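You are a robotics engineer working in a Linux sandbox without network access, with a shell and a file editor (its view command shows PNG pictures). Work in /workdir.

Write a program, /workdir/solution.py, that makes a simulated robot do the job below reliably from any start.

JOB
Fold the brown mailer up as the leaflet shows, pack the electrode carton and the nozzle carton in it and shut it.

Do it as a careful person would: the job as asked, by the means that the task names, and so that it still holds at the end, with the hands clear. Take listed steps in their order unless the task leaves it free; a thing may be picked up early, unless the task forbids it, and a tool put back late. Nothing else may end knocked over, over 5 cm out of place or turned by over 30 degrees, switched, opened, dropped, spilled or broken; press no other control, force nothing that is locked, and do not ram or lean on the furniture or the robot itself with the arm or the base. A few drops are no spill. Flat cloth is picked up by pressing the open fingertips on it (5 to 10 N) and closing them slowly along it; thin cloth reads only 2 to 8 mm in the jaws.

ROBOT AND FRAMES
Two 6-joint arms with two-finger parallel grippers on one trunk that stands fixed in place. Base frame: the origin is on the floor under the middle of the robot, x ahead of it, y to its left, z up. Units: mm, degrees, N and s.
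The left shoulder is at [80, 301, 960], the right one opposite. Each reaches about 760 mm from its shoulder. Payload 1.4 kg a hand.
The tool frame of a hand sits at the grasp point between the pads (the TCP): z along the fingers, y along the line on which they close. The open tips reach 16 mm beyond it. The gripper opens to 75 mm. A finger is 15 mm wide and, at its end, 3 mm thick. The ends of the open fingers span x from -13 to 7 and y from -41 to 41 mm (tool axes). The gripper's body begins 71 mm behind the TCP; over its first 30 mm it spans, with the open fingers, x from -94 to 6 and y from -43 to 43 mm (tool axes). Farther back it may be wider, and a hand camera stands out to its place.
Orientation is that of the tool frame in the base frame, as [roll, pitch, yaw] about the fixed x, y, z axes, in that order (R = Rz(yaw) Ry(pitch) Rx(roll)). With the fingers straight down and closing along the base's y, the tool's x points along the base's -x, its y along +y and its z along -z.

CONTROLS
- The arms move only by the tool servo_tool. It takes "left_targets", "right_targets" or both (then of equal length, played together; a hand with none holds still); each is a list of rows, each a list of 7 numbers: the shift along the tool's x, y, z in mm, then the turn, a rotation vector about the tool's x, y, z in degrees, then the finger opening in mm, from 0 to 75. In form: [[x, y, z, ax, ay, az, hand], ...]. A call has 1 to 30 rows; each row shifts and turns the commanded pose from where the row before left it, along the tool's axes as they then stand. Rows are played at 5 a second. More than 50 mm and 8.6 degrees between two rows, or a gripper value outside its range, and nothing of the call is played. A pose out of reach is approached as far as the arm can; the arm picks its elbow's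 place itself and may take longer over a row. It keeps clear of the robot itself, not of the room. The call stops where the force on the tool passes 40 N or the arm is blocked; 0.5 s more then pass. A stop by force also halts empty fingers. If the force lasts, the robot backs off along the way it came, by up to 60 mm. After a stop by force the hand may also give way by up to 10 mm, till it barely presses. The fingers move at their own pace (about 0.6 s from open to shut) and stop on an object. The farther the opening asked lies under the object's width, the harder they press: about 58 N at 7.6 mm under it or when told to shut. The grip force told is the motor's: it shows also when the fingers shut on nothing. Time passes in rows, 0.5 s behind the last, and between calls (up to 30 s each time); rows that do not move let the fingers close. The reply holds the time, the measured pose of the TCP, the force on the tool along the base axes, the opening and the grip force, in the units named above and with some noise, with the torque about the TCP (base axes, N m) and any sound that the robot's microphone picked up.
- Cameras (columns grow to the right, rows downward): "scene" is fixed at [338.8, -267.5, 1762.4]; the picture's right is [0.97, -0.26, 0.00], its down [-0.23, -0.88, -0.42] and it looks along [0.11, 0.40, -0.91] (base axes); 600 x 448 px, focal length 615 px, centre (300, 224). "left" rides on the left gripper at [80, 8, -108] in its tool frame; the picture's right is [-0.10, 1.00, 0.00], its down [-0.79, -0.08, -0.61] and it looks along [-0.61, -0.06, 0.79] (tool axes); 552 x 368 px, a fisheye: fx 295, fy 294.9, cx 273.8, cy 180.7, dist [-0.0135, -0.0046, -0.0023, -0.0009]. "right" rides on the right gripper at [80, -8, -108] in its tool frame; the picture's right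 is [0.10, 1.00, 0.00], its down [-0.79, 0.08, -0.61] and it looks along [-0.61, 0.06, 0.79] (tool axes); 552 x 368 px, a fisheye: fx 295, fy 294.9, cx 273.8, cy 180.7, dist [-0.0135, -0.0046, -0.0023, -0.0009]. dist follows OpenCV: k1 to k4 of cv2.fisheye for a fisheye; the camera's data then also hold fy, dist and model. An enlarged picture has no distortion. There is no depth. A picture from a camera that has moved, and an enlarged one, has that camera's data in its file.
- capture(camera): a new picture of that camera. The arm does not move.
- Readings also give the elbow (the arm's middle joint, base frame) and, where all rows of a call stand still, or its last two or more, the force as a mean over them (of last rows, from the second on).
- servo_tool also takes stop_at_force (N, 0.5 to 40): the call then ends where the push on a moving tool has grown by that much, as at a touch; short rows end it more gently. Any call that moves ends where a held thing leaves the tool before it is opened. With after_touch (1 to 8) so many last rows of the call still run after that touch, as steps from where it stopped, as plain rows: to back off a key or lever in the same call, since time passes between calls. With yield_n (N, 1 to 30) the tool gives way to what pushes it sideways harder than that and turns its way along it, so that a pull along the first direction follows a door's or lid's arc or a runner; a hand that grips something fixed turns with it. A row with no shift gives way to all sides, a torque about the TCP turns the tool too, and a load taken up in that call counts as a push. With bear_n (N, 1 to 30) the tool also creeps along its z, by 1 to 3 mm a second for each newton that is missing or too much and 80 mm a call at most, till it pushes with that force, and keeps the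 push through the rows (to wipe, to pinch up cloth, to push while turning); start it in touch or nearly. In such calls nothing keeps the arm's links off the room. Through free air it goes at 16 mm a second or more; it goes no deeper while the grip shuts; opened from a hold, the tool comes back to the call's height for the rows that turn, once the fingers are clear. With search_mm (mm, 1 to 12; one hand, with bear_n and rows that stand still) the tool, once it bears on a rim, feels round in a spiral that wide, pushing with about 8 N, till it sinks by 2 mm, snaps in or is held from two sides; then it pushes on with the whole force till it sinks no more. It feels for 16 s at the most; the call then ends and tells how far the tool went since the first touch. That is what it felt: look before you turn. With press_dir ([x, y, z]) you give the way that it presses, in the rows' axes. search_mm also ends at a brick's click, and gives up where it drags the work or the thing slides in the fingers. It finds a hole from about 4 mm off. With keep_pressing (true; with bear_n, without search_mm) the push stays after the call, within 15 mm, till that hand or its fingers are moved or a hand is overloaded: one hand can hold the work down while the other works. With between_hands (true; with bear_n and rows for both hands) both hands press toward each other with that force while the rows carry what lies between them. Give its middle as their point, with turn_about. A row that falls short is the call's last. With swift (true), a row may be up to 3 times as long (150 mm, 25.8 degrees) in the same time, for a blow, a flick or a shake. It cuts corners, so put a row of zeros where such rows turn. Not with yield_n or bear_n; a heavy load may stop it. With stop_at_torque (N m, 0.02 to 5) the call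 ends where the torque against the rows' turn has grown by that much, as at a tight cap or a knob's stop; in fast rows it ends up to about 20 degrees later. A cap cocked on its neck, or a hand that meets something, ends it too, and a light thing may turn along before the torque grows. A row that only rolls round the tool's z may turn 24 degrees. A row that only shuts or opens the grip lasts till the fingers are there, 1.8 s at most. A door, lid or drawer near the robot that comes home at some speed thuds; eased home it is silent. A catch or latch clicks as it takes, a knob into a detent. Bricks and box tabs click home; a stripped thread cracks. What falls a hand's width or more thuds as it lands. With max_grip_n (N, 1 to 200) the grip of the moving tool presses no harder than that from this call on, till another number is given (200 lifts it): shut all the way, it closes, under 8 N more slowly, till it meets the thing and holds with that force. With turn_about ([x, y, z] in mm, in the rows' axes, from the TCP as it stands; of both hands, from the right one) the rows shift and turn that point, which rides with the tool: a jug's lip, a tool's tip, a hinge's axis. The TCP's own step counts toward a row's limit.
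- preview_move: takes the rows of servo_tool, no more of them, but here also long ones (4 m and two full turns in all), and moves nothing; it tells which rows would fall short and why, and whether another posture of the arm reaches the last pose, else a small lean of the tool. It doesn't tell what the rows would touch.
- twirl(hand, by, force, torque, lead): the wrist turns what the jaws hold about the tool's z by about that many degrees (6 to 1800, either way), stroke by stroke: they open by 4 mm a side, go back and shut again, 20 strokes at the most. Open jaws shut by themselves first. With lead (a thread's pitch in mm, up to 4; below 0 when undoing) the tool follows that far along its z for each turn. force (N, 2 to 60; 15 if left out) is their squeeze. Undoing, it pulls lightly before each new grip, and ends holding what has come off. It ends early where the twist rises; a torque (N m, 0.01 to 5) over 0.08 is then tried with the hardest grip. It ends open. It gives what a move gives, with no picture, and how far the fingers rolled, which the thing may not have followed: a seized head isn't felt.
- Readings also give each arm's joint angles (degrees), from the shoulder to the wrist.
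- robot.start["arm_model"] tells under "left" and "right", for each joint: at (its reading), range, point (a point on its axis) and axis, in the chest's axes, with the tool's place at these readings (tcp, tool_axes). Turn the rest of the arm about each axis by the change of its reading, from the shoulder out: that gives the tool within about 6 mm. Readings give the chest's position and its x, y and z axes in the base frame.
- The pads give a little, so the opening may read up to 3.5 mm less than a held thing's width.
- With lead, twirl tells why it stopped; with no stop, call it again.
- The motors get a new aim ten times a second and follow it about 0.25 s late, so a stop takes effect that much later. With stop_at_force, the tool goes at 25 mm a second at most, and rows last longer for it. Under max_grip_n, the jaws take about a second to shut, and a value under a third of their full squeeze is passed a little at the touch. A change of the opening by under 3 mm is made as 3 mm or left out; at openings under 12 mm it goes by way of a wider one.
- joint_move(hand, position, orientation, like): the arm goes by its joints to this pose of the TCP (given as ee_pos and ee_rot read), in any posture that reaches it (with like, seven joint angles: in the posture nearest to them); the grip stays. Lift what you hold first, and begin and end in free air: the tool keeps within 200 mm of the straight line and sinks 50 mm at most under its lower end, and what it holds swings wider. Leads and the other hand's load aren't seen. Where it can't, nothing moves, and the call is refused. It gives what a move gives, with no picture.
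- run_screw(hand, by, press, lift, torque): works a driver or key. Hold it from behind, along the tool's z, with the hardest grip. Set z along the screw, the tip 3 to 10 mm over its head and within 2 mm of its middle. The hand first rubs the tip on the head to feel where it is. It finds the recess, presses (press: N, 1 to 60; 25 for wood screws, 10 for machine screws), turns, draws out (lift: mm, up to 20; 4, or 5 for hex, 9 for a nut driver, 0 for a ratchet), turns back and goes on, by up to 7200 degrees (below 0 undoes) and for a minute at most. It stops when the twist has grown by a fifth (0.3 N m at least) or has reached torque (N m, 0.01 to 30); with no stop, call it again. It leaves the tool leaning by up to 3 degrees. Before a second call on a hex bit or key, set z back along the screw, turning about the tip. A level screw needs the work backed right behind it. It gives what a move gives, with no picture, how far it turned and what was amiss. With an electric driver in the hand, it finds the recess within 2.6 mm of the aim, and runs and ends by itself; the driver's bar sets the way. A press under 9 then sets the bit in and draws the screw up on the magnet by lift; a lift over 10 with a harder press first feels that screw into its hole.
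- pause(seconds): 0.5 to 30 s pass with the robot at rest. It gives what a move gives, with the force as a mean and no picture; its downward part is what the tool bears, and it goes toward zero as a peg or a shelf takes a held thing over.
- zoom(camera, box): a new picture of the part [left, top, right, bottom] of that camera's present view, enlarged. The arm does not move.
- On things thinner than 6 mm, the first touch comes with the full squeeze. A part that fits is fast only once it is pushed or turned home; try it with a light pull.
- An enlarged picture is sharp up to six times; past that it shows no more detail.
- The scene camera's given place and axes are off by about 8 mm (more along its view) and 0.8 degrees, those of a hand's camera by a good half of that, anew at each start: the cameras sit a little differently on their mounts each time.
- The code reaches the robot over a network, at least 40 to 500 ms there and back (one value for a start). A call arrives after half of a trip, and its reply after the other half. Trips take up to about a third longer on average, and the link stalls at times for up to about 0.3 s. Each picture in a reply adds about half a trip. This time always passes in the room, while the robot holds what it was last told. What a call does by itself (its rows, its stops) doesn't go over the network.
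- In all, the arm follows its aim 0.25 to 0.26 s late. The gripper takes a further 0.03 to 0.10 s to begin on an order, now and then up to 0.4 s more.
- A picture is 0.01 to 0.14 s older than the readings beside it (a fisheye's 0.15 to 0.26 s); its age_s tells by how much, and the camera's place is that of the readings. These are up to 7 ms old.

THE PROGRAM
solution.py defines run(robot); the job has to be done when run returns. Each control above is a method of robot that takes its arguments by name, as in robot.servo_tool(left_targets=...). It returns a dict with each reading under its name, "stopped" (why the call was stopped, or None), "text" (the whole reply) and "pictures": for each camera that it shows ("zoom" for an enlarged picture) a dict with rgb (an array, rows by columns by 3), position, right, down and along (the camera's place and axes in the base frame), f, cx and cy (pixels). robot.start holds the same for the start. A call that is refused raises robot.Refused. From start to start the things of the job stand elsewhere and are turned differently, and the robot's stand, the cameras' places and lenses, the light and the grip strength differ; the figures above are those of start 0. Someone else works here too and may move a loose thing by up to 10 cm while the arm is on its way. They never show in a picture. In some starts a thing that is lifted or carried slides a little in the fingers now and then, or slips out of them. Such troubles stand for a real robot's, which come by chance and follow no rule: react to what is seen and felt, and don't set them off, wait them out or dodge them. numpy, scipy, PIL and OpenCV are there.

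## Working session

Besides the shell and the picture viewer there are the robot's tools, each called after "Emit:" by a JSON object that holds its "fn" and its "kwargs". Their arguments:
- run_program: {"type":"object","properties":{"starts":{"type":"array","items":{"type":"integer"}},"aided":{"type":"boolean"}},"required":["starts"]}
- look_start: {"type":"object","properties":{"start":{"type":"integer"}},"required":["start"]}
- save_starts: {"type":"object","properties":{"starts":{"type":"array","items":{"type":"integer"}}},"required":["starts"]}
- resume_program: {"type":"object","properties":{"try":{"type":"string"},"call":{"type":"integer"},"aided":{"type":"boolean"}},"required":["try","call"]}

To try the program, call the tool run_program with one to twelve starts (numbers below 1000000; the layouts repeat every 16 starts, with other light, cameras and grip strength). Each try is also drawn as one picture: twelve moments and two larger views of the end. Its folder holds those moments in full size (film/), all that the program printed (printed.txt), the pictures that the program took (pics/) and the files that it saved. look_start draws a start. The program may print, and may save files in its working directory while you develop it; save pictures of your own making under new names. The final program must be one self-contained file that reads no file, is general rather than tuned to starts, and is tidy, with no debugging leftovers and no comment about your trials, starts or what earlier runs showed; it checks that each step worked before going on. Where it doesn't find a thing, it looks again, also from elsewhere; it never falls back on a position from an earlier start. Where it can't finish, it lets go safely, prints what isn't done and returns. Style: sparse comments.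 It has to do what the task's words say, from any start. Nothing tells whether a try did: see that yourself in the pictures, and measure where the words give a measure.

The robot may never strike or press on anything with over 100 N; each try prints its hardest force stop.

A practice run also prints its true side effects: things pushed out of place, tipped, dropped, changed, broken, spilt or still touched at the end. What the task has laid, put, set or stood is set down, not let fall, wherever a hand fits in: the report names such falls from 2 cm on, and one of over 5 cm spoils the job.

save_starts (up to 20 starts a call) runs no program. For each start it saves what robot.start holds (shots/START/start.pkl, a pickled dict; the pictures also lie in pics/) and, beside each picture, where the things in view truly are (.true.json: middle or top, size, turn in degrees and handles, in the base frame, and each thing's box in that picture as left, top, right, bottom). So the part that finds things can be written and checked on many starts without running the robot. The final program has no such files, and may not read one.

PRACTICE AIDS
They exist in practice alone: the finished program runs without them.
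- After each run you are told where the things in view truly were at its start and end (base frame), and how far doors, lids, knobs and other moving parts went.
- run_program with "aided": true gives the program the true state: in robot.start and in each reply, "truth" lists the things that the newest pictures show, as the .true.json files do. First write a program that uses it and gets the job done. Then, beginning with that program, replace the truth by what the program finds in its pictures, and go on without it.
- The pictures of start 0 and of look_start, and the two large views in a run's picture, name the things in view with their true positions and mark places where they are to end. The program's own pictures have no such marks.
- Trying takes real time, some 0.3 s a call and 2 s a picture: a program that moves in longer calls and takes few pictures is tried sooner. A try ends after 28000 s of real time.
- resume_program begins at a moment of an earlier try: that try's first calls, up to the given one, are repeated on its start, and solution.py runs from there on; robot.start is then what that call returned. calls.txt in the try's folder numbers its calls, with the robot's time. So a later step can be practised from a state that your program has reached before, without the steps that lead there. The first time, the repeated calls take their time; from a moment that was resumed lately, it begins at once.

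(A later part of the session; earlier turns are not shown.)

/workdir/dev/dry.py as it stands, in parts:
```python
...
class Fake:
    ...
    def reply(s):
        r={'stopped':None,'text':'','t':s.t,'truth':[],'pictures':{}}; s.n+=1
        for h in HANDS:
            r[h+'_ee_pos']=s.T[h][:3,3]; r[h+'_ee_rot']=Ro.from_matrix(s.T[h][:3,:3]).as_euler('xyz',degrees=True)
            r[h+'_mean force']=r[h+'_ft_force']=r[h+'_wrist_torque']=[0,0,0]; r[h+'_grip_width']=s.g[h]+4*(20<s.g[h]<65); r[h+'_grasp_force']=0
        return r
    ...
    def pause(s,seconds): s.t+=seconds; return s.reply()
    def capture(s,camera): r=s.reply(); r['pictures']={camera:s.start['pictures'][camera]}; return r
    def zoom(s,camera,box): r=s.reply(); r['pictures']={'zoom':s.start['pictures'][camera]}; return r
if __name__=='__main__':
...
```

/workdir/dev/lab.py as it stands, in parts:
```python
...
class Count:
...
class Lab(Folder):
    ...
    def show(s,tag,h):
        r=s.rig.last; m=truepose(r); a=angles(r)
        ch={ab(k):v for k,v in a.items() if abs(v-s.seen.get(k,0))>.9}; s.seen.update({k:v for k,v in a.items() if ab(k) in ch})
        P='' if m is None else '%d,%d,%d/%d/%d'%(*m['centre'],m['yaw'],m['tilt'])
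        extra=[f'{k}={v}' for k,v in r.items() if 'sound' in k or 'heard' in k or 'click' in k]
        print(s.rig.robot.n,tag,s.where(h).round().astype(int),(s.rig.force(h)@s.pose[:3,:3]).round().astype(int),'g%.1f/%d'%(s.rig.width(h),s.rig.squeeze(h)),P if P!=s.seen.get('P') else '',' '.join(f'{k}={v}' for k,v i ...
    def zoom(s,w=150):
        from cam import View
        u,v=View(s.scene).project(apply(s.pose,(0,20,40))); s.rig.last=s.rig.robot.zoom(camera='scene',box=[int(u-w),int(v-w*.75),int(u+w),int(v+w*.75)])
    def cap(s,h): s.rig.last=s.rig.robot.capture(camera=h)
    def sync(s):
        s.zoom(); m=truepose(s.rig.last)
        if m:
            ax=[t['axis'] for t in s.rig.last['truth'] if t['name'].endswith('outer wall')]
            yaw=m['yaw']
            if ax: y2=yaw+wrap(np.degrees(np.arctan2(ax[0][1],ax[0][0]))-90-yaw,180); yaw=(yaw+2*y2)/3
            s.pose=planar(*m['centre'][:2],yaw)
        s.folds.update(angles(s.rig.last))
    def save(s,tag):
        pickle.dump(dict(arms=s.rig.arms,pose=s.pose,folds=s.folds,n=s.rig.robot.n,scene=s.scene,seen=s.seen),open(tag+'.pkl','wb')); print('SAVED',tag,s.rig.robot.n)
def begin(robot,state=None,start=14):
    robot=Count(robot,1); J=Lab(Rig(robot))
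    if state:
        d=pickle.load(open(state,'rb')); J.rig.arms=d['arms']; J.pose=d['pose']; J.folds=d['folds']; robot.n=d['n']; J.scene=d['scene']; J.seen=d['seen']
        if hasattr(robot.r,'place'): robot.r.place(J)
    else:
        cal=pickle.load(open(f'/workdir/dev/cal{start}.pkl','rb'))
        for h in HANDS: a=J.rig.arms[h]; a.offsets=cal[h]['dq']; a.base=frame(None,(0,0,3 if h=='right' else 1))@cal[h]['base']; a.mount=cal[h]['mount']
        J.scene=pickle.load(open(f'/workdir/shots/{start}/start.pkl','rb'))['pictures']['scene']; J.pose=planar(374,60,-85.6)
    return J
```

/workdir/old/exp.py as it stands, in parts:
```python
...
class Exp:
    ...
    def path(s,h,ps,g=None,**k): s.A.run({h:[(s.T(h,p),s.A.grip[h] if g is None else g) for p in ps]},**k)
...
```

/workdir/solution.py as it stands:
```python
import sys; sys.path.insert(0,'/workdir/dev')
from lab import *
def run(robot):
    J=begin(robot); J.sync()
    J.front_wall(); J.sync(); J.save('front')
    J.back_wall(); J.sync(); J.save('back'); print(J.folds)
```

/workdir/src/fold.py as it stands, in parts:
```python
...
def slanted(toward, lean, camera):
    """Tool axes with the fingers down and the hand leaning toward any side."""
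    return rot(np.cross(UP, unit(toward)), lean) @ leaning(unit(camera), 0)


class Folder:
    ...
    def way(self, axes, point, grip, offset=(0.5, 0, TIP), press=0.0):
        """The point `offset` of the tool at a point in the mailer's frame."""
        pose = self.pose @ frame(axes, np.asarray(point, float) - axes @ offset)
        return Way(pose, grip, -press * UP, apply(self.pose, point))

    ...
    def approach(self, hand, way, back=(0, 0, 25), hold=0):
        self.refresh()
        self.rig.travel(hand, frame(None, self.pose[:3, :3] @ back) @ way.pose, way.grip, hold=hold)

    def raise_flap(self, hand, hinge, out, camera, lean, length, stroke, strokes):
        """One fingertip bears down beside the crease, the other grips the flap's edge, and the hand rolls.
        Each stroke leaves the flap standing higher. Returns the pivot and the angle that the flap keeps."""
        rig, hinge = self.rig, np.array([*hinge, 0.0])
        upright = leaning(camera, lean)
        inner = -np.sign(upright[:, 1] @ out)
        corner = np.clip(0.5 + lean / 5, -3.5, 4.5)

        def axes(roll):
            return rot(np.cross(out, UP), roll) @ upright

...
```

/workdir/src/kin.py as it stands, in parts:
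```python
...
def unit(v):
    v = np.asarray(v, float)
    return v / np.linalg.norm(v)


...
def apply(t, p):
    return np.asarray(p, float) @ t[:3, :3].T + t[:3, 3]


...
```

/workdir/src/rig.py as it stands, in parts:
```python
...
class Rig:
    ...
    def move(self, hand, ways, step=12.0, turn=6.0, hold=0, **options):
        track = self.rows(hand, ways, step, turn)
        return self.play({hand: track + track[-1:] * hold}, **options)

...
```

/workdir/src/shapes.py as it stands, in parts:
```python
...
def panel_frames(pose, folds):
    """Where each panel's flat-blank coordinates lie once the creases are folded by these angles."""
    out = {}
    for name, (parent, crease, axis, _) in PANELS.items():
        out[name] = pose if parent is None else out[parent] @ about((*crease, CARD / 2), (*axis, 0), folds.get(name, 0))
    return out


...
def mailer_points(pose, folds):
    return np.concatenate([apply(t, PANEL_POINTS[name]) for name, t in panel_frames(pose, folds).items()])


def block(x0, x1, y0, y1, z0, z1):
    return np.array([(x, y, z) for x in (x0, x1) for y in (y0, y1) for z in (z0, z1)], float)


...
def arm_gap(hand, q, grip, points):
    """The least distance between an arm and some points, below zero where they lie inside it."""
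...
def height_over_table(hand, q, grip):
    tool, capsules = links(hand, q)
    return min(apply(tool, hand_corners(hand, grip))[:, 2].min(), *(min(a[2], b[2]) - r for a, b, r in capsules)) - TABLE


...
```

Emit:
{"fn": "resume_program", "kwargs": {"try": "006_start14", "call": 1, "aided": true}}

```text
start 14: the program crashed; ended at 3 s after 1 calls; force stops 0; side effects: none; picture: runs/021_start14/film.png
truly, at the start (base frame, mm): brown mailer middle [374.0, 60.0, 741.0], turned -86.0 degrees; electrode carton middle [340.0, 415.0, 748.0], turned 61.0 degrees; brown mailer inside top [378.0, 61.0, 743.0], turned -86.0 degrees; nozzle carton middle [440.0, -198.0, 748.0], turned 62.0 degrees; brown mailer left wall top middle [362.0, 211.0, 741.0], turned to -0.0 degrees (shut 90.0, open 0.0); brown mailer left outer wall middle [365.0, 178.0, 741.0], turned to -0.0 degrees (shut 90.0, open 0.0); brown mailer right front ear middle [303.0, -53.0, 741.0], turned to -0.0 degrees (shut 90.0, open 0.0); brown mailer left inner wall middle [360.0, 243.0, 741.0], turned to -0.0 degrees (shut 90.0, open 0.0); brown mailer left front ear middle [286.0, 161.0, 741.0], turned to -0.0 degrees (shut 90.0, open 0.0); brown mailer left back ear middle [445.0, 174.0, 741.0], turned to 0.0 degrees (shut 90.0, open 0.0); brown mailer front wall middle [293.0, 54.0, 741.0], turned to 0.0 degrees (shut 90.0, open 0.0); brown mailer right outer wall middle [383.0, -57.0, 741.0], turned to -0.0 degrees (shut 90.0, open 0.0); brown mailer right wall top middle [385.0, -90.0, 741.0], turned to -0.0 degrees (shut 90.0, open 0.0); brown mailer right inner wall middle [388.0, -122.0, 741.0], turned to -0.0 degrees (shut 90.0, open 0.0); brown mailer back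 wall middle [455.0, 67.0, 741.0], turned to -0.0 degrees (shut 90.0, open 0.0); brown mailer left lid wing middle [526.0, 171.0, 741.0], turned to 0.0 degrees (shut 90.0, open 0.0)
truly, at the end (base frame, mm): brown mailer middle [374.0, 60.0, 741.0], turned -86.0 degrees; electrode carton middle [340.0, 415.0, 748.0], turned 61.0 degrees; brown mailer inside top [378.0, 61.0, 743.0], turned -86.0 degrees; nozzle carton middle [440.0, -198.0, 748.0], turned 62.0 degrees; brown mailer left inner wall middle [360.0, 243.0, 741.0], turned to -0.0 degrees (shut 90.0, open 0.0); brown mailer left wall top middle [362.0, 211.0, 741.0], turned to -0.0 degrees (shut 90.0, open 0.0); brown mailer left outer wall middle [365.0, 178.0, 741.0], turned to -0.0 degrees (shut 90.0, open 0.0); brown mailer left front ear middle [286.0, 161.0, 741.0], turned to -0.0 degrees (shut 90.0, open 0.0); brown mailer left back ear middle [445.0, 174.0, 741.0], turned to 0.0 degrees (shut 90.0, open 0.0)
truly, parts that move: brown mailer left wall top turns from 90 (shut) to 0 (open) degrees: -0 at the start, -0 to -0 on the way, -0 at the end; brown mailer left outer wall turns from 90 (shut) to 0 (open) degrees: -0 at the start, -0 to -0 on the way, -0 at the end; brown mailer right front ear turns from 90 (shut) to 0 (open) degrees: -0 at the start, -0 to -0 on the way, -0 at the end; brown mailer left inner wall turns from 90 (shut) to 0 (open) degrees: -0 at the start, -0 to -0 on the way, -0 at the end; brown mailer left front ear turns from 90 (shut) to 0 (open) degrees: -0 at the start, -0 to -0 on the way, -0 at the end; brown mailer left back ear turns from 90 (shut) to 0 (open) degrees: 0 at the start, 0 to 0 on the way, 0 at the end; brown mailer front wall turns from 90 (shut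) to 0 (open) degrees: 0 at the start, 0 to 0 on the way, 0 at the end; brown mailer right outer wall turns from 90 (shut) to 0 (open) degrees: -0 at the start, -0 to -0 on the way, -0 at the end
Traceback (most recent call last):
  File "solution.py", line 5, in run
    J.front_wall(); J.sync(); J.save('front')
    ~~~~~~~~~~~~^^
  File "/workdir/src/fold.py", line 81, in front_wall
    on_pivot, angle = self.raise_flap(hand, (55, -51.5), -Y, X, 15, 59.5, 38, 3)
                      ~~~~~~~~~~~~~~~^^^^^^^^^^^^^^^^^^^^^^^^^^^^^^^^^^^^^^^^^^^
  File "/workdir/src/fold.py", line 62, in raise_flap
    self.approach(hand, astride(0, 75))
    ~~~~~~~~~~~~~^^^^^^^^^^^^^^^^^^^^^^
  File "/workdir/src/fold.py", line 42, in approach
    self.rig.travel(hand, frame(None, self.pose[:3, :3] @ back) @ way.pose, way.grip, hold=hold)
    ~~~~~~~~~~~~~~~^^^^^^^^^^^^^^^^^^^^^^^^^^^^^^^^^^^^^^^^^^^^^^^^^^^^^^^^^^^^^^^^^^^^^^^^^^^^^
  File "/workdir/src/rig.py", line 154, in travel
    start, goal = ik(hand, self.pose(hand))[0], ik(hand, pose)[0]
                           ~~~~~~~~~^^^^^^
  File "/workdir/src/rig.py", line 51, in pose
    return self.arms[hand].true(read_pose(self.last, hand))
                                ~~~~~~~~~^^^^^^^^^^^^^^^^^
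  File "/workdir/src/kin.py", line 116, in read_pose
    return frame(Ro.from_euler('xyz', reply[hand + '_ee_rot'], degrees=True).as_matrix(),
                                      ~~~~~^^^^^^^^^^^^^^^^^^
KeyError: 'right_ee_rot'
```

```bash
cd /workdir; python3 - <<'E'
s=open('dev/lab.py').read()
s=s.replace("s.rig.last=s.rig.robot.zoom(camera='scene',box=[int(u-w),int(v-w*.75),int(u+w),int(v+w*.75)])","s.rig.last['truth']=s.rig.robot.zoom(camera='scene',box=[int(u-w),int(v-w*.75),int(u+w),int(v+w*.75)]).get('truth',[])")
s=s.replace("s.rig.last=s.rig.robot.capture(camera=h)","s.rig.last['truth']=s.rig.robot.capture(camera=h).get('truth',[])")
s=s.replace("scene=s.scene,seen=s.seen)","scene=s.scene,seen=s.seen,last={k:v for k,v in s.rig.last.items() if k!='pictures'})")
s=s.replace("""    robot=Count(robot,1); J=Lab(Rig(robot))
    if state:
        d=pickle.load(open(state,'rb'));""","""    robot=Count(robot,1)
    if state: d=pickle.load(open(state,'rb')); robot.start=d['last']
    J=Lab(Rig(robot))
    if state:
       """)
open('dev/lab.py','w').write(s)
s=open('dev/dry.py').read()
s=s.replace("r=s.reply(); r['pictures']={camera:s.start['pictures'][camera]}; return r","s.n+=1; return {'pictures':{camera:s.start['pictures'][camera]}}").replace("r=s.reply(); r['pictures']={'zoom':s.start['pictures'][camera]}; return r","s.n+=1; return {'pictures':{'zoom':s.start['pictures'][camera]}}")
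open('dev/dry.py','w').write(s)
E
python3 dev/dry.py 14 | grep "DRY\|calls"
```

```text
DRY: call 31 {'limit': 3}
calls 33 time 62 cpu 1
```

Emit:
{"fn": "resume_program", "kwargs": {"try": "006_start14", "call": 1, "aided": true}}

```text
start 14: the program ran to its end; ended at 73 s after 32 calls; force stops 2, the hardest at 44 N; side effects: none; picture: runs/022_start14/film.png
truly, at the start (base frame, mm): brown mailer middle [374.0, 60.0, 741.0], turned -86.0 degrees; electrode carton middle [340.0, 415.0, 748.0], turned 61.0 degrees; brown mailer inside top [378.0, 61.0, 743.0], turned -86.0 degrees; nozzle carton middle [440.0, -198.0, 748.0], turned 62.0 degrees; brown mailer left wall top middle [362.0, 211.0, 741.0], turned to -0.0 degrees (shut 90.0, open 0.0); brown mailer left outer wall middle [365.0, 178.0, 741.0], turned to -0.0 degrees (shut 90.0, open 0.0); brown mailer right front ear middle [303.0, -53.0, 741.0], turned to -0.0 degrees (shut 90.0, open 0.0); brown mailer left inner wall middle [360.0, 243.0, 741.0], turned to -0.0 degrees (shut 90.0, open 0.0); brown mailer left front ear middle [286.0, 161.0, 741.0], turned to -0.0 degrees (shut 90.0, open 0.0); brown mailer left back ear middle [445.0, 174.0, 741.0], turned to 0.0 degrees (shut 90.0, open 0.0); brown mailer front wall middle [293.0, 54.0, 741.0], turned to 0.0 degrees (shut 90.0, open 0.0); brown mailer right outer wall middle [383.0, -57.0, 741.0], turned to -0.0 degrees (shut 90.0, open 0.0); brown mailer right wall top middle [385.0, -90.0, 741.0], turned to -0.0 degrees (shut 90.0, open 0.0); brown mailer right inner wall middle [388.0, -122.0, 741.0], turned to -0.0 degrees (shut 90.0, open 0.0); brown mailer back wall middle [455.0, 67.0, 741.0], turned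 to -0.0 degrees (shut 90.0, open 0.0); brown mailer left lid wing middle [526.0, 171.0, 741.0], turned to 0.0 degrees (shut 90.0, open 0.0)
truly, at the end (base frame, mm): brown mailer middle [387.0, 55.0, 747.0], turned -84.0 degrees; electrode carton middle [340.0, 415.0, 748.0], turned 61.0 degrees; brown mailer inside top [391.0, 55.0, 748.0], turned -84.0 degrees; nozzle carton middle [440.0, -198.0, 748.0], turned 62.0 degrees; brown mailer right outer wall middle [399.0, -63.0, 747.0], turned to -0.0 degrees (shut 90.0, open 0.0); brown mailer right wall top middle [402.0, -95.0, 747.0], turned to 0.8 degrees (shut 90.0, open 0.0); brown mailer right back ear middle [477.0, -44.0, 743.0], turned to 1.9 degrees (shut 90.0, open 0.0); brown mailer right front ear middle [323.0, -60.0, 766.0], turned to 0.0 degrees (shut 90.0, open 0.0); brown mailer right inner wall middle [405.0, -127.0, 747.0], turned to 0.1 degrees (shut 90.0, open 0.0); brown mailer back wall middle [467.0, 63.0, 742.0], turned to 6.0 degrees (shut 90.0, open 0.0); brown mailer front wall middle [311.0, 47.0, 767.0], turned to 25.2 degrees (shut 90.0, open 0.0); brown mailer right lid wing middle [556.0, -27.0, 742.0], turned to 0.4 degrees (shut 90.0, open 0.0); brown mailer lid middle [546.0, 71.0, 742.0], turned to -0.7 degrees (shut 90.0, open 0.0); brown mailer left back ear middle [455.0, 170.0, 742.0], turned to 0.2 degrees (shut 90.0, open 0.0); brown mailer left outer wall middle [375.0, 172.0, 747.0], turned to 0.0 degrees (shut 90.0, open 0.0); brown mailer left front ear middle [301.0, 154.0, 766.0], turned to -0.0 degrees (shut 90.0, open 0.0)
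truly, parts that move: brown mailer left wall top turns from 90 (shut) to 0 (open) degrees: -0 at the start, -0.1 to -0 on the way, -0.1 at the end; brown mailer left outer wall turns from 90 (shut) to 0 (open) degrees: -0 at the start, -0 to 0.4 on the way, 0 at the end; brown mailer right front ear turns from 90 (shut) to 0 (open) degrees: -0 at the start, -0 to -0 on the way, 0 at the end; brown mailer left inner wall turns from 90 (shut) to 0 (open) degrees: -0 at the start, -0 to -0 on the way, -0 at the end; brown mailer left front ear turns from 90 (shut) to 0 (open) degrees: -0 at the start, -0 to -0 on the way, -0 at the end; brown mailer left back ear turns from 90 (shut) to 0 (open) degrees: 0 at the start, 0 to 0.2 on the way, 0.2 at the end; brown mailer front wall turns from 90 (shut) to 0 (open) degrees: 0 at the start, 0 to 56.8 on the way, 25.2 at the end; brown mailer right outer wall turns from 90 (shut) to 0 (open) degrees: -0 at the start, -0 to 0.4 on the way, -0 at the end
4 down [ 55 -83   2] [ 1  1 21] g74.8/0 374,60,741/-86/0 
5 close [ 57 -83   1] [ 1 -2 20] g64.5/10 369,60,741/-86/0 
6 roll [ 56 -77  21] [ 0  1 21] g57.8/3 371,60,741/-86/0 front=41.5
7 free [ 56 -82  25] [-1  5 23] g69.9/0 371,60,742/-86/0 front=16.9
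9 grip [ 60 -86  -1] [ 0 -4 27] g57.5/16  
10 roll [ 57 -77  20] [ 0  1 22] g53.5/13 371,60,741/-86/0 front=56.8
11 free [ 56 -83  25] [-1  5 21] g69.4/0 371,60,742/-86/0 front=23.7
13 grip [ 60 -86  -1] [ 0 -5 28] g55.6/13  front=15.7
14 roll [ 58 -77  20] [-1  2 22] g54.8/16  front=54.0
15 free [ 56 -83  25] [ 0  4 23] g69.7/0  front=25.5
17 pinch [ 58 -81   6] [ 0 -9 24] g52.1/27 370,60,742/-86/0 front=28.6
18 over [ 57 -82  16] [ 1 -1 20] g44.6/26 371,60,742/-86/0 front=45.2
19 back [ 57 -86  15] [ 2 -6 13] g33.2/22 371,60,741/-86/0 front=34.8
20 free [ 57 -86  16] [ 1 -5 15] g30.5/25 372,60,741/-86/0 front=36.8
21 up [ 58 -80  86] [ 2 -3 -1] g23.0/0 385,57,742/-85/0 front=25.9
SAVED front 22
24 down [108  74  -2] [ 2 -3 19] g74.5/0  
25 close [106  76  -2] [ 1  0 18] g63.7/8 388,57,742/-84/0 
INTERRUPTED stopped in row 8 (right hand): the force on the tool passed its limit at 44 N (the readings are from after the stop); the commanded pose is now the measured one []
26 roll [103  76  14] [ 3 -5 15] g60.5/0 388,58,742/-83/0 Rbe=2.5 back=4.9 lid=-1.7
27 free [107  61  22] [-2  4 12] g66.4/0 385,57,742/-84/0 
INTERRUPTED stopped in row 4 (right hand): the force on the tool passed its limit at 43 N (the readings are from after the stop); the commanded pose is now the measured one []
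29 grip [103  79  -2] [ 0  1 24] g50.8/0 396,61,742/-82/0 Rbe=0.0 Rtop=1.0 back=3.2
30 roll [108  57  14] [-2  3 12] g43.7/0 389,57,742/-84/0 Rbe=1.9 back=5.7
31 free [110  65  23] [-1  2 13] g66.7/0  
32 away [106  30  60] [ 0  2 -2] g67.8/0 386,55,745/-84/4 lid=-0.7
SAVED back 33
{'left inner': -0.0, 'left top': -0.1, 'left outer': 0.0, 'left front ear': -0.0, 'left back ear': 0.2, 'front': 25.2, 'right front ear': 0.0, 'right outer': -0.0, 'right top': 0.8, 'right inner': 0.1, 'right back ear': 1.9, 'back': 6.0, 'right wing': 0.4, 'lid': -0.7}
```

```bash
cd /workdir; python3 - <<'E'
s=open('src/fold.py').read()
s=s.replace("    def raise_flap(",'''    def behind(self, name, folds, spot, axes, grip=0.0, gap=0.0):
        """The shut fingertips against a panel's outer face, at a spot in the flat blank's coordinates."""
        panel = panel_frames(np.eye(4), {**self.folds, **folds})[name]
        normal = panel[:3, 2]
        reach = (block(-4.5, 5.5, -3, 3, -1, 0) @ axes.T @ normal).max()
        return self.way(axes, apply(panel, (*spot, 0)) - (reach + gap) * normal, grip)

    def hold_down(self, hand, spot, axes, press=18):
        point = np.array([*spot, CARD])
        self.approach(hand, self.way(axes, point, 0))
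        self.rig.move(hand, [self.way(axes, point + 4 * UP, 0), self.way(axes, point, 0, press=press)], step=10, hold=1)
        self.show('hold', hand)

    def raise_flap(''')
open('src/fold.py','w').write(s)
E
cat > solution.py <<'E'
import sys; sys.path.insert(0,'/workdir/dev')
from lab import *
def run(robot):
    J=begin(robot,'/workdir/runs/022_start14/front.pkl'); rig=J.rig; L,R=HANDS
    J.hold_down(L,(-50,36),slanted(-X,25,-X),22)
    T=unit([.75,-.66,0])
    def w(a,gap=0): return J.behind('front',{'front':a},(62,-95),slanted(T,np.interp(a,[50,120],[62,30]),np.cross(T,UP)),gap=gap)
    J.approach(R,w(22),back=(25,-22,8)); rig.move(R,[w(22)],hold=1); J.sync(); J.show('in',R)
    a0=22
    for top,t in ((45,0),(60,0),(60,10),(75,0),(90,0),(90,10),(110,0),(130,0),(130,10),(155,0)):
        rig.move(R,[w(a) for a in np.arange(a0+1,top,10)]+[w(top)],hold=2); J.show(('top',top),R)
        if t: rig.last=rig.robot.pause(seconds=t); J.show('held',R)
        a0=max(15,top*.3)
        rig.move(R,[w(a) for a in np.arange(top,a0,-10)]+[w(a0)],hold=2); J.show('free',R)
    rig.last=rig.robot.pause(seconds=20); J.show('20s',R); J.zoom(); J.save('law')
E
python3 dev/dry.py 14 | grep "DRY\|calls"
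```

```text
Traceback (most recent call last):
  File "/workdir/dev/dry.py", line 36, in <module>
    os.chdir('/tmp'); f=Fake(int(sys.argv[1])); t=time.time(); m.run(f); print('calls',f.n,'time',round(f.t),'cpu',round(time.time()-t))
                                                               ~~~~~^^^
  File "/workdir/solution.py", line 8, in run
    J.approach(R,w(22),back=(25,-22,8)); rig.move(R,[w(22)],hold=1); J.sync(); J.show('in',R)
    ~~~~~~~~~~^^^^^^^^^^^^^^^^^^^^^^^^^
  File "/workdir/src/fold.py", line 42, in approach
    self.rig.travel(hand, frame(None, self.pose[:3, :3] @ back) @ way.pose, way.grip, hold=hold)
    ~~~~~~~~~~~~~~~^^^^^^^^^^^^^^^^^^^^^^^^^^^^^^^^^^^^^^^^^^^^^^^^^^^^^^^^^^^^^^^^^^^^^^^^^^^^^
  File "/workdir/src/rig.py", line 153, in travel
    raise Trouble(f'the {hand} hand cannot reach {pose[:3, 3].round()}')
rig.Trouble: the right hand cannot reach [269. -52. 768.]
```

```bash
cd /workdir; cat > /tmp/t.py <<'E'
import sys; sys.path.insert(0,'/workdir/dev')
from lab import *
from dry import Fake
J=begin(Fake(14),'/workdir/runs/022_start14/front.pkl')
for T in (unit([.75,-.66,0]),unit([.9,-.4,0]),unit([.5,-.86,0])):
  for sg in (1,-1):
    for a,l in ((22,62),(22,55),(90,45),(155,30)):
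        w=J.behind('front',{'front':a},(62,-95),slanted(T,l,sg*np.cross(T,UP))); q,m=ik('right',w.pose)
        print(T,sg,a,l,q,round(m),round(arm_gap('right',q,0,mailer_points(J.pose,{'front':a}))),round(arm_gap('right',q,0,SHELF)),round(height_over_table('right',q,0)))
E
python3 /tmp/t.py
```

```text
[ 0.8 -0.7  0. ] 1 22 62 [ 36.4  54.4 157.6 -92.8  74.7  81.6] -5 -4 -21 10
[ 0.8 -0.7  0. ] 1 22 55 [ 37.2  43.6 157.  -74.5  76.5  80.3] 13 -2 -11 10
[ 0.8 -0.7  0. ] 1 90 45 [ 34.5  25.  145.4 -33.8  76.5  76.1] 30 -2 12 43
[ 0.8 -0.7  0. ] 1 155 30 [ 33.   32.7 122.1  -3.1  79.8  71.8] 46 1 50 22
[ 0.8 -0.7  0. ] -1 22 62 [ 60.   56.1 159.2 -97.2  95.6 -87. ] -9 -2 -32 10
[ 0.8 -0.7  0. ] -1 22 55 [ 59.7  44.6 158.9 -78.4  94.9 -86.6] 10 -2 -31 10
[ 0.8 -0.7  0. ] -1 90 45 [ 53.   23.4 149.7 -38.1  89.5 -90.5] 25 2 24 43
[ 0.8 -0.7  0. ] -1 155 30 [ 47.4  29.6 128.2  -7.6  86.8 -95.5] 22 1 50 22
[ 0.9 -0.4  0. ] 1 22 62 [ 27.9  49.2 149.8 -72.8  52.8  66.2] 15 -4 3 10
[ 0.9 -0.4  0. ] 1 22 55 [ 29.6  41.1 148.6 -56.7  57.1  63.1] 26 -2 2 10
[ 0.9 -0.4  0. ] 1 90 45 [ 29.4  28.2 136.  -20.9  61.9  57.7] 39 -3 28 43
[ 0.9 -0.4  0. ] 1 155 30 [ 30.4  36.7 113.3   6.3  71.   53.3] 62 3 50 22
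[ 0.9 -0.4  0. ] -1 22 62 [  46.3   55.9  160.3  -95.8   68.2 -102.3] -8 -4 -37 9
[ 0.9 -0.4  0. ] -1 22 55 [  47.6   44.1  160.1  -76.9   70.9 -104.1] 11 -2 -29 9
[ 0.9 -0.4  0. ] -1 90 45 [  44.1   22.4  149.9  -34.1   71.3 -109.8] 8 1 34 43
[ 0.9 -0.4  0. ] -1 155 30 [  42.2   28.9  128.4   -4.2   76.  -115.6] 2 3 50 22
[ 0.5 -0.9  0. ] 1 22 62 [ 50.2  56.5 160.6 -98.3 103.2  97.1] -10 -4 -33 10
[ 0.5 -0.9  0. ] 1 22 55 [ 49.4  44.6 160.4 -79.1 101.6  98.2] 9 -3 -30 10
[ 0.5 -0.9  0. ] 1 90 45 [ 42.7  23.2 150.1 -38.   95.3  95.3] 23 1 8 43
[ 0.5 -0.9  0. ] 1 155 30 [ 37.4  30.1 127.6  -7.7  91.1  91.8] 26 2 50 21
[ 0.5 -0.9  0. ] -1 22 62 [ 70.9  50.7 152.8 -80.2 120.9 -71.4] 8 -2 -30 10
[ 0.5 -0.9  0. ] -1 22 55 [ 69.4  41.7 151.8 -63.3 117.3 -68.8] 23 -2 -30 10
[ 0.5 -0.9  0. ] -1 90 45 [ 60.6  25.7 143.4 -31.2 107.6 -71.5] 32 2 14 43
[ 0.5 -0.9  0. ] -1 155 30 [ 52.   32.2 123.3  -4.5  98.3 -75.4] 43 2 50 21
```

```bash
cd /workdir; ls; ls src dev runs | head -80; wc -l src/*.py dev/*.py; cat solution.py
```

```text
dev
geo.py
mont.py
old
pics
rect.py
runs
shots
solution.py
src
start0
v
dev:
__pycache__
blank.py
cal14.pkl
cal4.pkl
calib0.py
dry.py
lab.py
t_cal.py
t_cal2.py

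runs:
002_start8
003_start4
004_start15
005_start4
006_start14
007_start14
008_start14
009_start14
010_start14
011_start14
012_start14
013_start14
014_start14
015_start14
016_start14
017_start14
018_start14
019_start14
020_start14
021_start14
022_start14

src:
__pycache__
cam.py
fold.py
kin.py
rig.py
shapes.py
   49 src/cam.py
  110 src/fold.py
  135 src/kin.py
  175 src/rig.py
  152 src/shapes.py
   32 dev/blank.py
   20 dev/calib0.py
   36 dev/dry.py
   50 dev/lab.py
   54 dev/t_cal.py
   29 dev/t_cal2.py
  842 total
import sys; sys.path.insert(0,'/workdir/dev')
from lab import *
def run(robot):
    J=begin(robot,'/workdir/runs/022_start14/front.pkl'); rig=J.rig; L,R=HANDS
    J.hold_down(L,(-50,36),slanted(-X,25,-X),22)
    T=unit([.75,-.66,0])
    def w(a,gap=0): return J.behind('front',{'front':a},(62,-95),slanted(T,np.interp(a,[50,120],[62,30]),np.cross(T,UP)),gap=gap)
    J.approach(R,w(22),back=(25,-22,8)); rig.move(R,[w(22)],hold=1); J.sync(); J.show('in',R)
    a0=22
    for top,t in ((45,0),(60,0),(60,10),(75,0),(90,0),(90,10),(110,0),(130,0),(130,10),(155,0)):
        rig.move(R,[w(a) for a in np.arange(a0+1,top,10)]+[w(top)],hold=2); J.show(('top',top),R)
        if t: rig.last=rig.robot.pause(seconds=t); J.show('held',R)
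        a0=max(15,top*.3)
        rig.move(R,[w(a) for a in np.arange(top,a0,-10)]+[w(a0)],hold=2); J.show('free',R)
    rig.last=rig.robot.pause(seconds=20); J.show('20s',R); J.zoom(); J.save('law')
```

```bash
cd /workdir; cat src/kin.py src/cam.py src/shapes.py
```

```text
import numpy as np
from scipy.spatial.transform import Rotation as Ro

HANDS = ('left', 'right')
SIDE = {'left': 1.0, 'right': -1.0}
TABLE = 740.0
Q_LO = np.array([-148, -88, 2, -88, 2, -118.0])
Q_HI = np.array([173, 118, 175, 88, 178, 118.0])
Q_REF = np.array([0, 0, 90, 90, 90, 0.0])
UP = np.array([0, 0, 1.0])


def log(*words):
    print(*words)


def unit(v):
    v = np.asarray(v, float)
    return v / np.linalg.norm(v)


def rot(axis, deg):
    x, y, z = axis
    k = np.array([[0, -z, y], [z, 0, -x], [-y, x, 0.0]])
    a = np.radians(deg)
    return np.eye(3) + np.sin(a) * k + (1 - np.cos(a)) * (k @ k)


def frame(r=None, p=(0, 0, 0)):
    t = np.eye(4)
    if r is not None:
        t[:3, :3] = r
    t[:3, 3] = p
    return t


def inv(t):
    return frame(t[:3, :3].T, -t[:3, :3].T @ t[:3, 3])


def apply(t, p):
    return np.asarray(p, float) @ t[:3, :3].T + t[:3, 3]


def about(point, axis, deg):
    r = rot(axis, deg)
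    return frame(r, np.asarray(point, float) - r @ point)


def twist(v):
    return frame(Ro.from_rotvec(v[3:6], degrees=True).as_matrix(), v[:3])


def untwist(t):
    return np.r_[t[:3, 3], Ro.from_matrix(t[:3, :3]).as_rotvec(degrees=True)]


def planar(x, y, yaw, z=TABLE):
    return frame(rot(UP, yaw), (x, y, z))


def yaw_of(t):
    return np.degrees(np.arctan2(t[1, 0], t[0, 0]))


def wrap(a, period=360.0):
    return (a + period / 2) % period - period / 2


def joint_axes(hand):
    s = SIDE[hand]
    points = np.array([[60, 0, 919], [80, 0, 960], [80, 0, 1224], [325, 0, 1284],
                       [364.5, 0, 1210], [325, 0, 1174.7]]) + [0, 300 * s, 0]
    axes = np.array([[0, 0, -s], [0, 1, 0], [0, 1, 0], [0, 1, 0], [s, 0, 0], [0, 0, s]])
    return points, axes, frame(np.diag([-1, 1, -1.0]), (281, 300 * s, 1043.7))


def fk(hand, q, full=False):
    points, axes, tool = joint_axes(hand)
    t, ps, axs = np.eye(4), [], []
    for p, a, d in zip(points, axes, q - Q_REF):
        ps.append(apply(t, p))
        axs.append(t[:3, :3] @ a)
        t = t @ about(p, a, d)
    return (t @ tool, np.array(ps), np.array(axs)) if full else t @ tool


def ik(hand, t):
    """Elbow-up joint angles for a tool pose, and the margin (degrees) to the nearest limit."""
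    s = SIDE[hand]
    r = t[:3, :3]
    wrist = apply(t, (-44, 0, -166.3)) - (60, 300 * s, 960)
    heading = np.degrees(np.arctan2(wrist[1], wrist[0]))
    m = rot(UP, -heading) @ r @ np.diag([-1, 1, -1.0])
    pitch, roll, spin = Ro.from_matrix(m).as_euler('YXZ', degrees=True)
    u = np.hypot(wrist[0], wrist[1]) - 20 + 74 * np.sin(np.radians(pitch))
    v = wrist[2] + 74 * np.cos(np.radians(pitch))
    d, fore = np.hypot(u, v), np.hypot(245, 60)
    c = (d * d - 264 ** 2 - fore ** 2) / (2 * 264 * fore)
    bend = np.arccos(np.clip(c, -1, 1))
    q2 = np.degrees(np.arctan2(u, v) - np.arctan2(fore * np.sin(bend), 264 + fore * np.cos(bend)))
    q3 = np.degrees(bend) + 13.76
    q = np.array([-s * heading, q2, q3, 180 + pitch - q2 - q3, 90 + s * roll, s * spin])
    return q, joint_margin(q) - max(0.0, d - 264 - fore)


def joint_margin(q):
    return min((q - Q_LO).min(), (Q_HI - q).min(), q[2] - 30)


def joints(reply, hand):
    return np.array(reply[hand + '_joint angles'], float)[[0, 1, 3, 4, 5, 6]]


def read_pose(reply, hand):
    return frame(Ro.from_euler('xyz', reply[hand + '_ee_rot'], degrees=True).as_matrix(),
                 reply[hand + '_ee_pos'])


def between(a, b, f):
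    turn = Ro.from_matrix(a[:3, :3].T @ b[:3, :3]).as_rotvec()
    return frame(a[:3, :3] @ Ro.from_rotvec(turn * f).as_matrix(), a[:3, 3] + f * (b[:3, 3] - a[:3, 3]))


def aim(along, back):
    """Tool axes with the fingers along one direction and the camera side toward another."""
    z = unit(along)
    x = unit(np.asarray(back, float) - z * (z @ back))
    return np.column_stack([x, np.cross(z, x), z])


def jacobian(hand, q, point):
    """Metres of a point's motion, and turn, for each radian of each joint."""
    _, p, a = fk(hand, q, True)
    return np.vstack([np.cross(a, (point - p) / 1000).T, a.T])
import numpy as np, cv2
from kin import *


class View:
    """A picture with its camera; pose has the columns right, down, along."""

    def __init__(self, pic, pose=None):
        self.rgb = pic['rgb']
        self.f, self.fy = pic['f'], pic.get('fy', pic['f'])
        self.c = np.array([pic['cx'], pic['cy']])
        self.dist = np.array(pic['dist']) if pic.get('model') == 'fisheye' else None
        axes = np.column_stack([pic['right'], pic['down'], pic['along']])
        self.given = frame(Ro.from_matrix(axes).as_matrix(), pic['position'])
        self.pose = self.given.copy() if pose is None else pose

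    def project(self, points, pose=None):
        pose = self.pose if pose is None else pose
        d = (points - pose[:3, 3]) @ pose[:3, :3]
        if self.dist is None:
            xy = d[..., :2] / np.maximum(d[..., 2:], 1.0)
        else:
            r = np.maximum(np.hypot(d[..., 0], d[..., 1]), 1e-9)
            a = np.minimum(np.arctan2(r, d[..., 2]), 1.35)
            k, a2 = self.dist, a * a
            xy = d[..., :2] * (a * (1 + a2 * (k[0] + a2 * (k[1] + a2 * (k[2] + a2 * k[3])))) / r)[..., None]
        return xy * (self.f, self.fy) + self.c - 0.5

    def rays(self, pixels):
        xy = (np.asarray(pixels, float) + 0.5 - self.c) / (self.f, self.fy)
        if self.dist is None:
            d = np.concatenate([xy, np.ones(xy.shape[:-1] + (1,))], -1)
        else:
            r = np.maximum(np.linalg.norm(xy, axis=-1, keepdims=True), 1e-9)
            a, k = r, self.dist
            for _ in range(6):
                a2 = a * a
                a = r / (1 + a2 * (k[0] + a2 * (k[1] + a2 * (k[2] + a2 * k[3]))))
            d = np.concatenate([xy / r * np.sin(a), np.cos(a)], -1)
        return d @ self.pose[:3, :3].T

    def on_level(self, pixels, z):
        d = self.rays(pixels)
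        return self.pose[:3, 3] + d * ((z - self.pose[2, 3]) / d[..., 2:])


def sample(image, uv, border=0):
    uv = np.asarray(uv, np.float32)
    return cv2.remap(image, uv[..., 0], uv[..., 1], cv2.INTER_LINEAR, borderValue=(border,) * 4)
from kin import *
import cv2
from scipy.spatial import ConvexHull

# The blank's frame: origin under the middle of its floor, x along the long side, y toward the lid.
CARD = 3.0
EAR = [(85, 55.2), (129, 55.2), (132.7, 59), (132.7, 93), (108, 107.4), (85, 109.3)]
WING = [(76.8, 113.5), (86, 115), (95, 119), (104, 125.5), (113, 135.5), (121, 146), (127.7, 156.5),
        (127.7, 187), (76.8, 204.7)]
INNER = [(154, -49), (211.7, -46), (211.7, -10), (214.7, -8), (214.7, 8), (211.7, 10), (211.7, 46), (154, 49)]
END = {1: 'right', -1: 'left'}


def mirrored(half):
    return half + [(-x, y) for x, y in half[::-1]]


def make_panels():
    """name: (parent, a point of its crease, the crease's axis, outline in the flat blank), parents first."""
    panels = {
        'floor': (None, None, None, mirrored([(88.3, -51.5), (88.3, 51.5)])),
        'front': ('floor', (0, -51.5), (-1, 0),
                  mirrored([(3, -100.7), (8.5, -104.5), (11, -111), (85, -111), (85, -51.5)])),
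        'back': ('floor', (0, 51.5), (1, 0), mirrored([(85, 51.5), (85, 109.8)])),
        'lid': ('back', (0, 109.8), (1, 0), mirrored([(76.8, 109.8), (76.8, 210)])),
        'tuck': ('lid', (0, 210), (1, 0),
                 mirrored([(73, 210), (73, 241), (71.4, 249), (66.8, 256), (60, 260.6), (52, 262.2)])),
    }
    for s, end in END.items():
        for name, parent, x, outline in (
                ('front ear', 'front', 85, [(x, -y) for x, y in EAR[::-1]]),
                ('back ear', 'back', 85, EAR),
                ('wing', 'lid', 76.8, WING),
                ('outer', 'floor', 88.3, [(88.3, -53.3), (147.3, -53.3), (147.3, 53.3), (88.3, 53.3)]),
                ('top', end + ' outer', 147.3, [(147.3, -49.3), (154, -49), (154, 49), (147.3, 49.3)]),
                ('inner', end + ' top', 154, INNER)):
            panels[f'{end} {name}'] = (parent, (s * x, 0), (0, -s), [(s * a, b) for a, b in outline][::s])
    return {k: (p, c, a, np.array(o, float)) for k, (p, c, a, o) in panels.items()}


PANELS = make_panels()


def panel_frames(pose, folds):
    """Where each panel's flat-blank coordinates lie once the creases are folded by these angles."""
    out = {}
    for name, (parent, crease, axis, _) in PANELS.items():
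        out[name] = pose if parent is None else out[parent] @ about((*crease, CARD / 2), (*axis, 0), folds.get(name, 0))
    return out


def level(points, z):
    return np.column_stack([points, np.full(len(points), float(z))])


def fill(outline, step):
    """Points on and inside a polygon."""
    rim = [a + (b - a) * f for a, b in zip(outline, np.roll(outline, -1, 0))
           for f in np.arange(0, 1, 1 / np.ceil(np.linalg.norm(b - a) / step))]
    lo, hi = outline.min(0), outline.max(0)
    grid = np.mgrid[lo[0]:hi[0]:step, lo[1]:hi[1]:step].reshape(2, -1).T
    contour = outline.astype(np.float32)
    return np.array(rim + [p for p in grid if cv2.pointPolygonTest(contour, tuple(p), True) > step / 3])


PANEL_POINTS = {name: level(fill(p[3], 7.0), CARD / 2) for name, p in PANELS.items()}


def mailer_points(pose, folds):
    return np.concatenate([apply(t, PANEL_POINTS[name]) for name, t in panel_frames(pose, folds).items()])


def block(x0, x1, y0, y1, z0, z1):
    return np.array([(x, y, z) for x in (x0, x1) for y in (y0, y1) for z in (z0, z1)], float)


def faces(corners):
    return np.unique(ConvexHull(corners).equations.round(5), axis=0)


def shell(x0, x1, y0, y1, z0, z1, step):
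    """Points on the faces of a block."""
    axes = [np.linspace(a, b, int((b - a) / step) + 2) for a, b in ((x0, x1), (y0, y1), (z0, z1))]
    p = np.stack(np.meshgrid(*axes), -1).reshape(-1, 3)
    return p[((p == (x0, y0, z0)) | (p == (x1, y1, z1))).any(1)]


TIP = 16.0
FINGER_RINGS = [block(x, 6.5, 0, thick, z, z) for z, x, thick in
                ((TIP, -5.5, 3), (-7, -28, 6), (-29, -53, 14), (-54, -94, 24), (-71, -94, 24))]
FINGER = [np.concatenate(pair) for pair in zip(FINGER_RINGS, FINGER_RINGS[1:])]
BODY = {hand: [block(-94, 6, -43, 43, -95, -71), block(-94, -74, -15, 15, -125, -95),
               block(-20, 80, 8 * s - 5, 8 * s + 5, -127, -117), block(70, 101, 8 * s - 15, 8 * s + 15, -137, -100)]
        for hand, s in SIDE.items()}
FINGER_FACES = [faces(part) for part in FINGER]
BODY_FACES = {hand: [faces(part) for part in parts] for hand, parts in BODY.items()}
SHELF = shell(60, 160, -410, 410, 830, 893, 20)


def links(hand, q):
    """The tool's pose and the arm behind the gripper as capsules (end, end, radius)."""
    tool, p, a = fk(hand, q, True)
    wrist = apply(tool, (-44, 0, -166.3))
    ahead = a[4] * SIDE[hand]
    knee = p[2] + 50 * unit(np.cross(p[3] - p[2], a[2]))
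    return tool, [(apply(tool, (-44, 0, -115)), wrist, 31), (wrist, wrist + 70 * ahead, 34),
                  (p[3] - 15 * a[3], p[3] + 15 * a[3], 38), (p[3], wrist + 55 * ahead, 25), (knee, p[3], 38),
                  (p[2] - 20 * a[2], p[2] + 20 * a[2], 52)]


def finger_gap(tool, grip, points):
    local = (points - tool[:3, 3]) @ tool[:3, :3]
    local[:, 1] = abs(local[:, 1]) - grip / 2
    return np.min([(local @ f[:, :3].T + f[:, 3]).max(1) for f in FINGER_FACES], 0)


def arm_gap(hand, q, grip, points):
    """The least distance between an arm and some points, below zero where they lie inside it."""
    tool, capsules = links(hand, q)
    gap = np.inf
    for a, b, radius in capsules:
        along = np.clip((points - a) @ (b - a) / ((b - a) @ (b - a)), 0, 1)
        gap = min(gap, np.linalg.norm(points - a - along[:, None] * (b - a), axis=1).min() - radius)
    local = (points - tool[:3, 3]) @ tool[:3, :3]
    near = (abs(local - (0, 0, -60)) < (150, 110, 130)).all(1)
    if near.any():
        gap = min(gap, finger_gap(tool, grip, points[near]).min(),
                  *((local[near] @ f[:, :3].T + f[:, 3]).max(1).min() for f in BODY_FACES[hand]))
    return min(gap, 50.0)


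def hand_corners(hand, grip):
    finger = np.concatenate(FINGER_RINGS)[::2] + (0, grip / 2, 0)
    return np.concatenate([finger, finger * (1, -1, 1)] + BODY[hand])


def height_over_table(hand, q, grip):
    tool, capsules = links(hand, q)
    return min(apply(tool, hand_corners(hand, grip))[:, 2].min(), *(min(a[2], b[2]) - r for a, b, r in capsules)) - TABLE


BALL = np.array([unit(v) for v in np.mgrid[-1:2, -1:2, -1:2].reshape(3, -1).T if v.any()])


def arm_points(hand, q, grip):
    """Points that outline an arm."""
    tool, capsules = links(hand, q)
    corners = hand_corners(hand, grip)
    halfway = [(corners[:-k] + corners[k:]) / 2 for k in (1, 2, 4)]
    balls = [a + (b - a) * f + r * BALL for a, b, r in capsules
             for f in np.linspace(0, 1, int(np.linalg.norm(b - a) / 35) + 2)]
    return np.concatenate([apply(tool, np.concatenate([corners] + halfway))] + balls)
```

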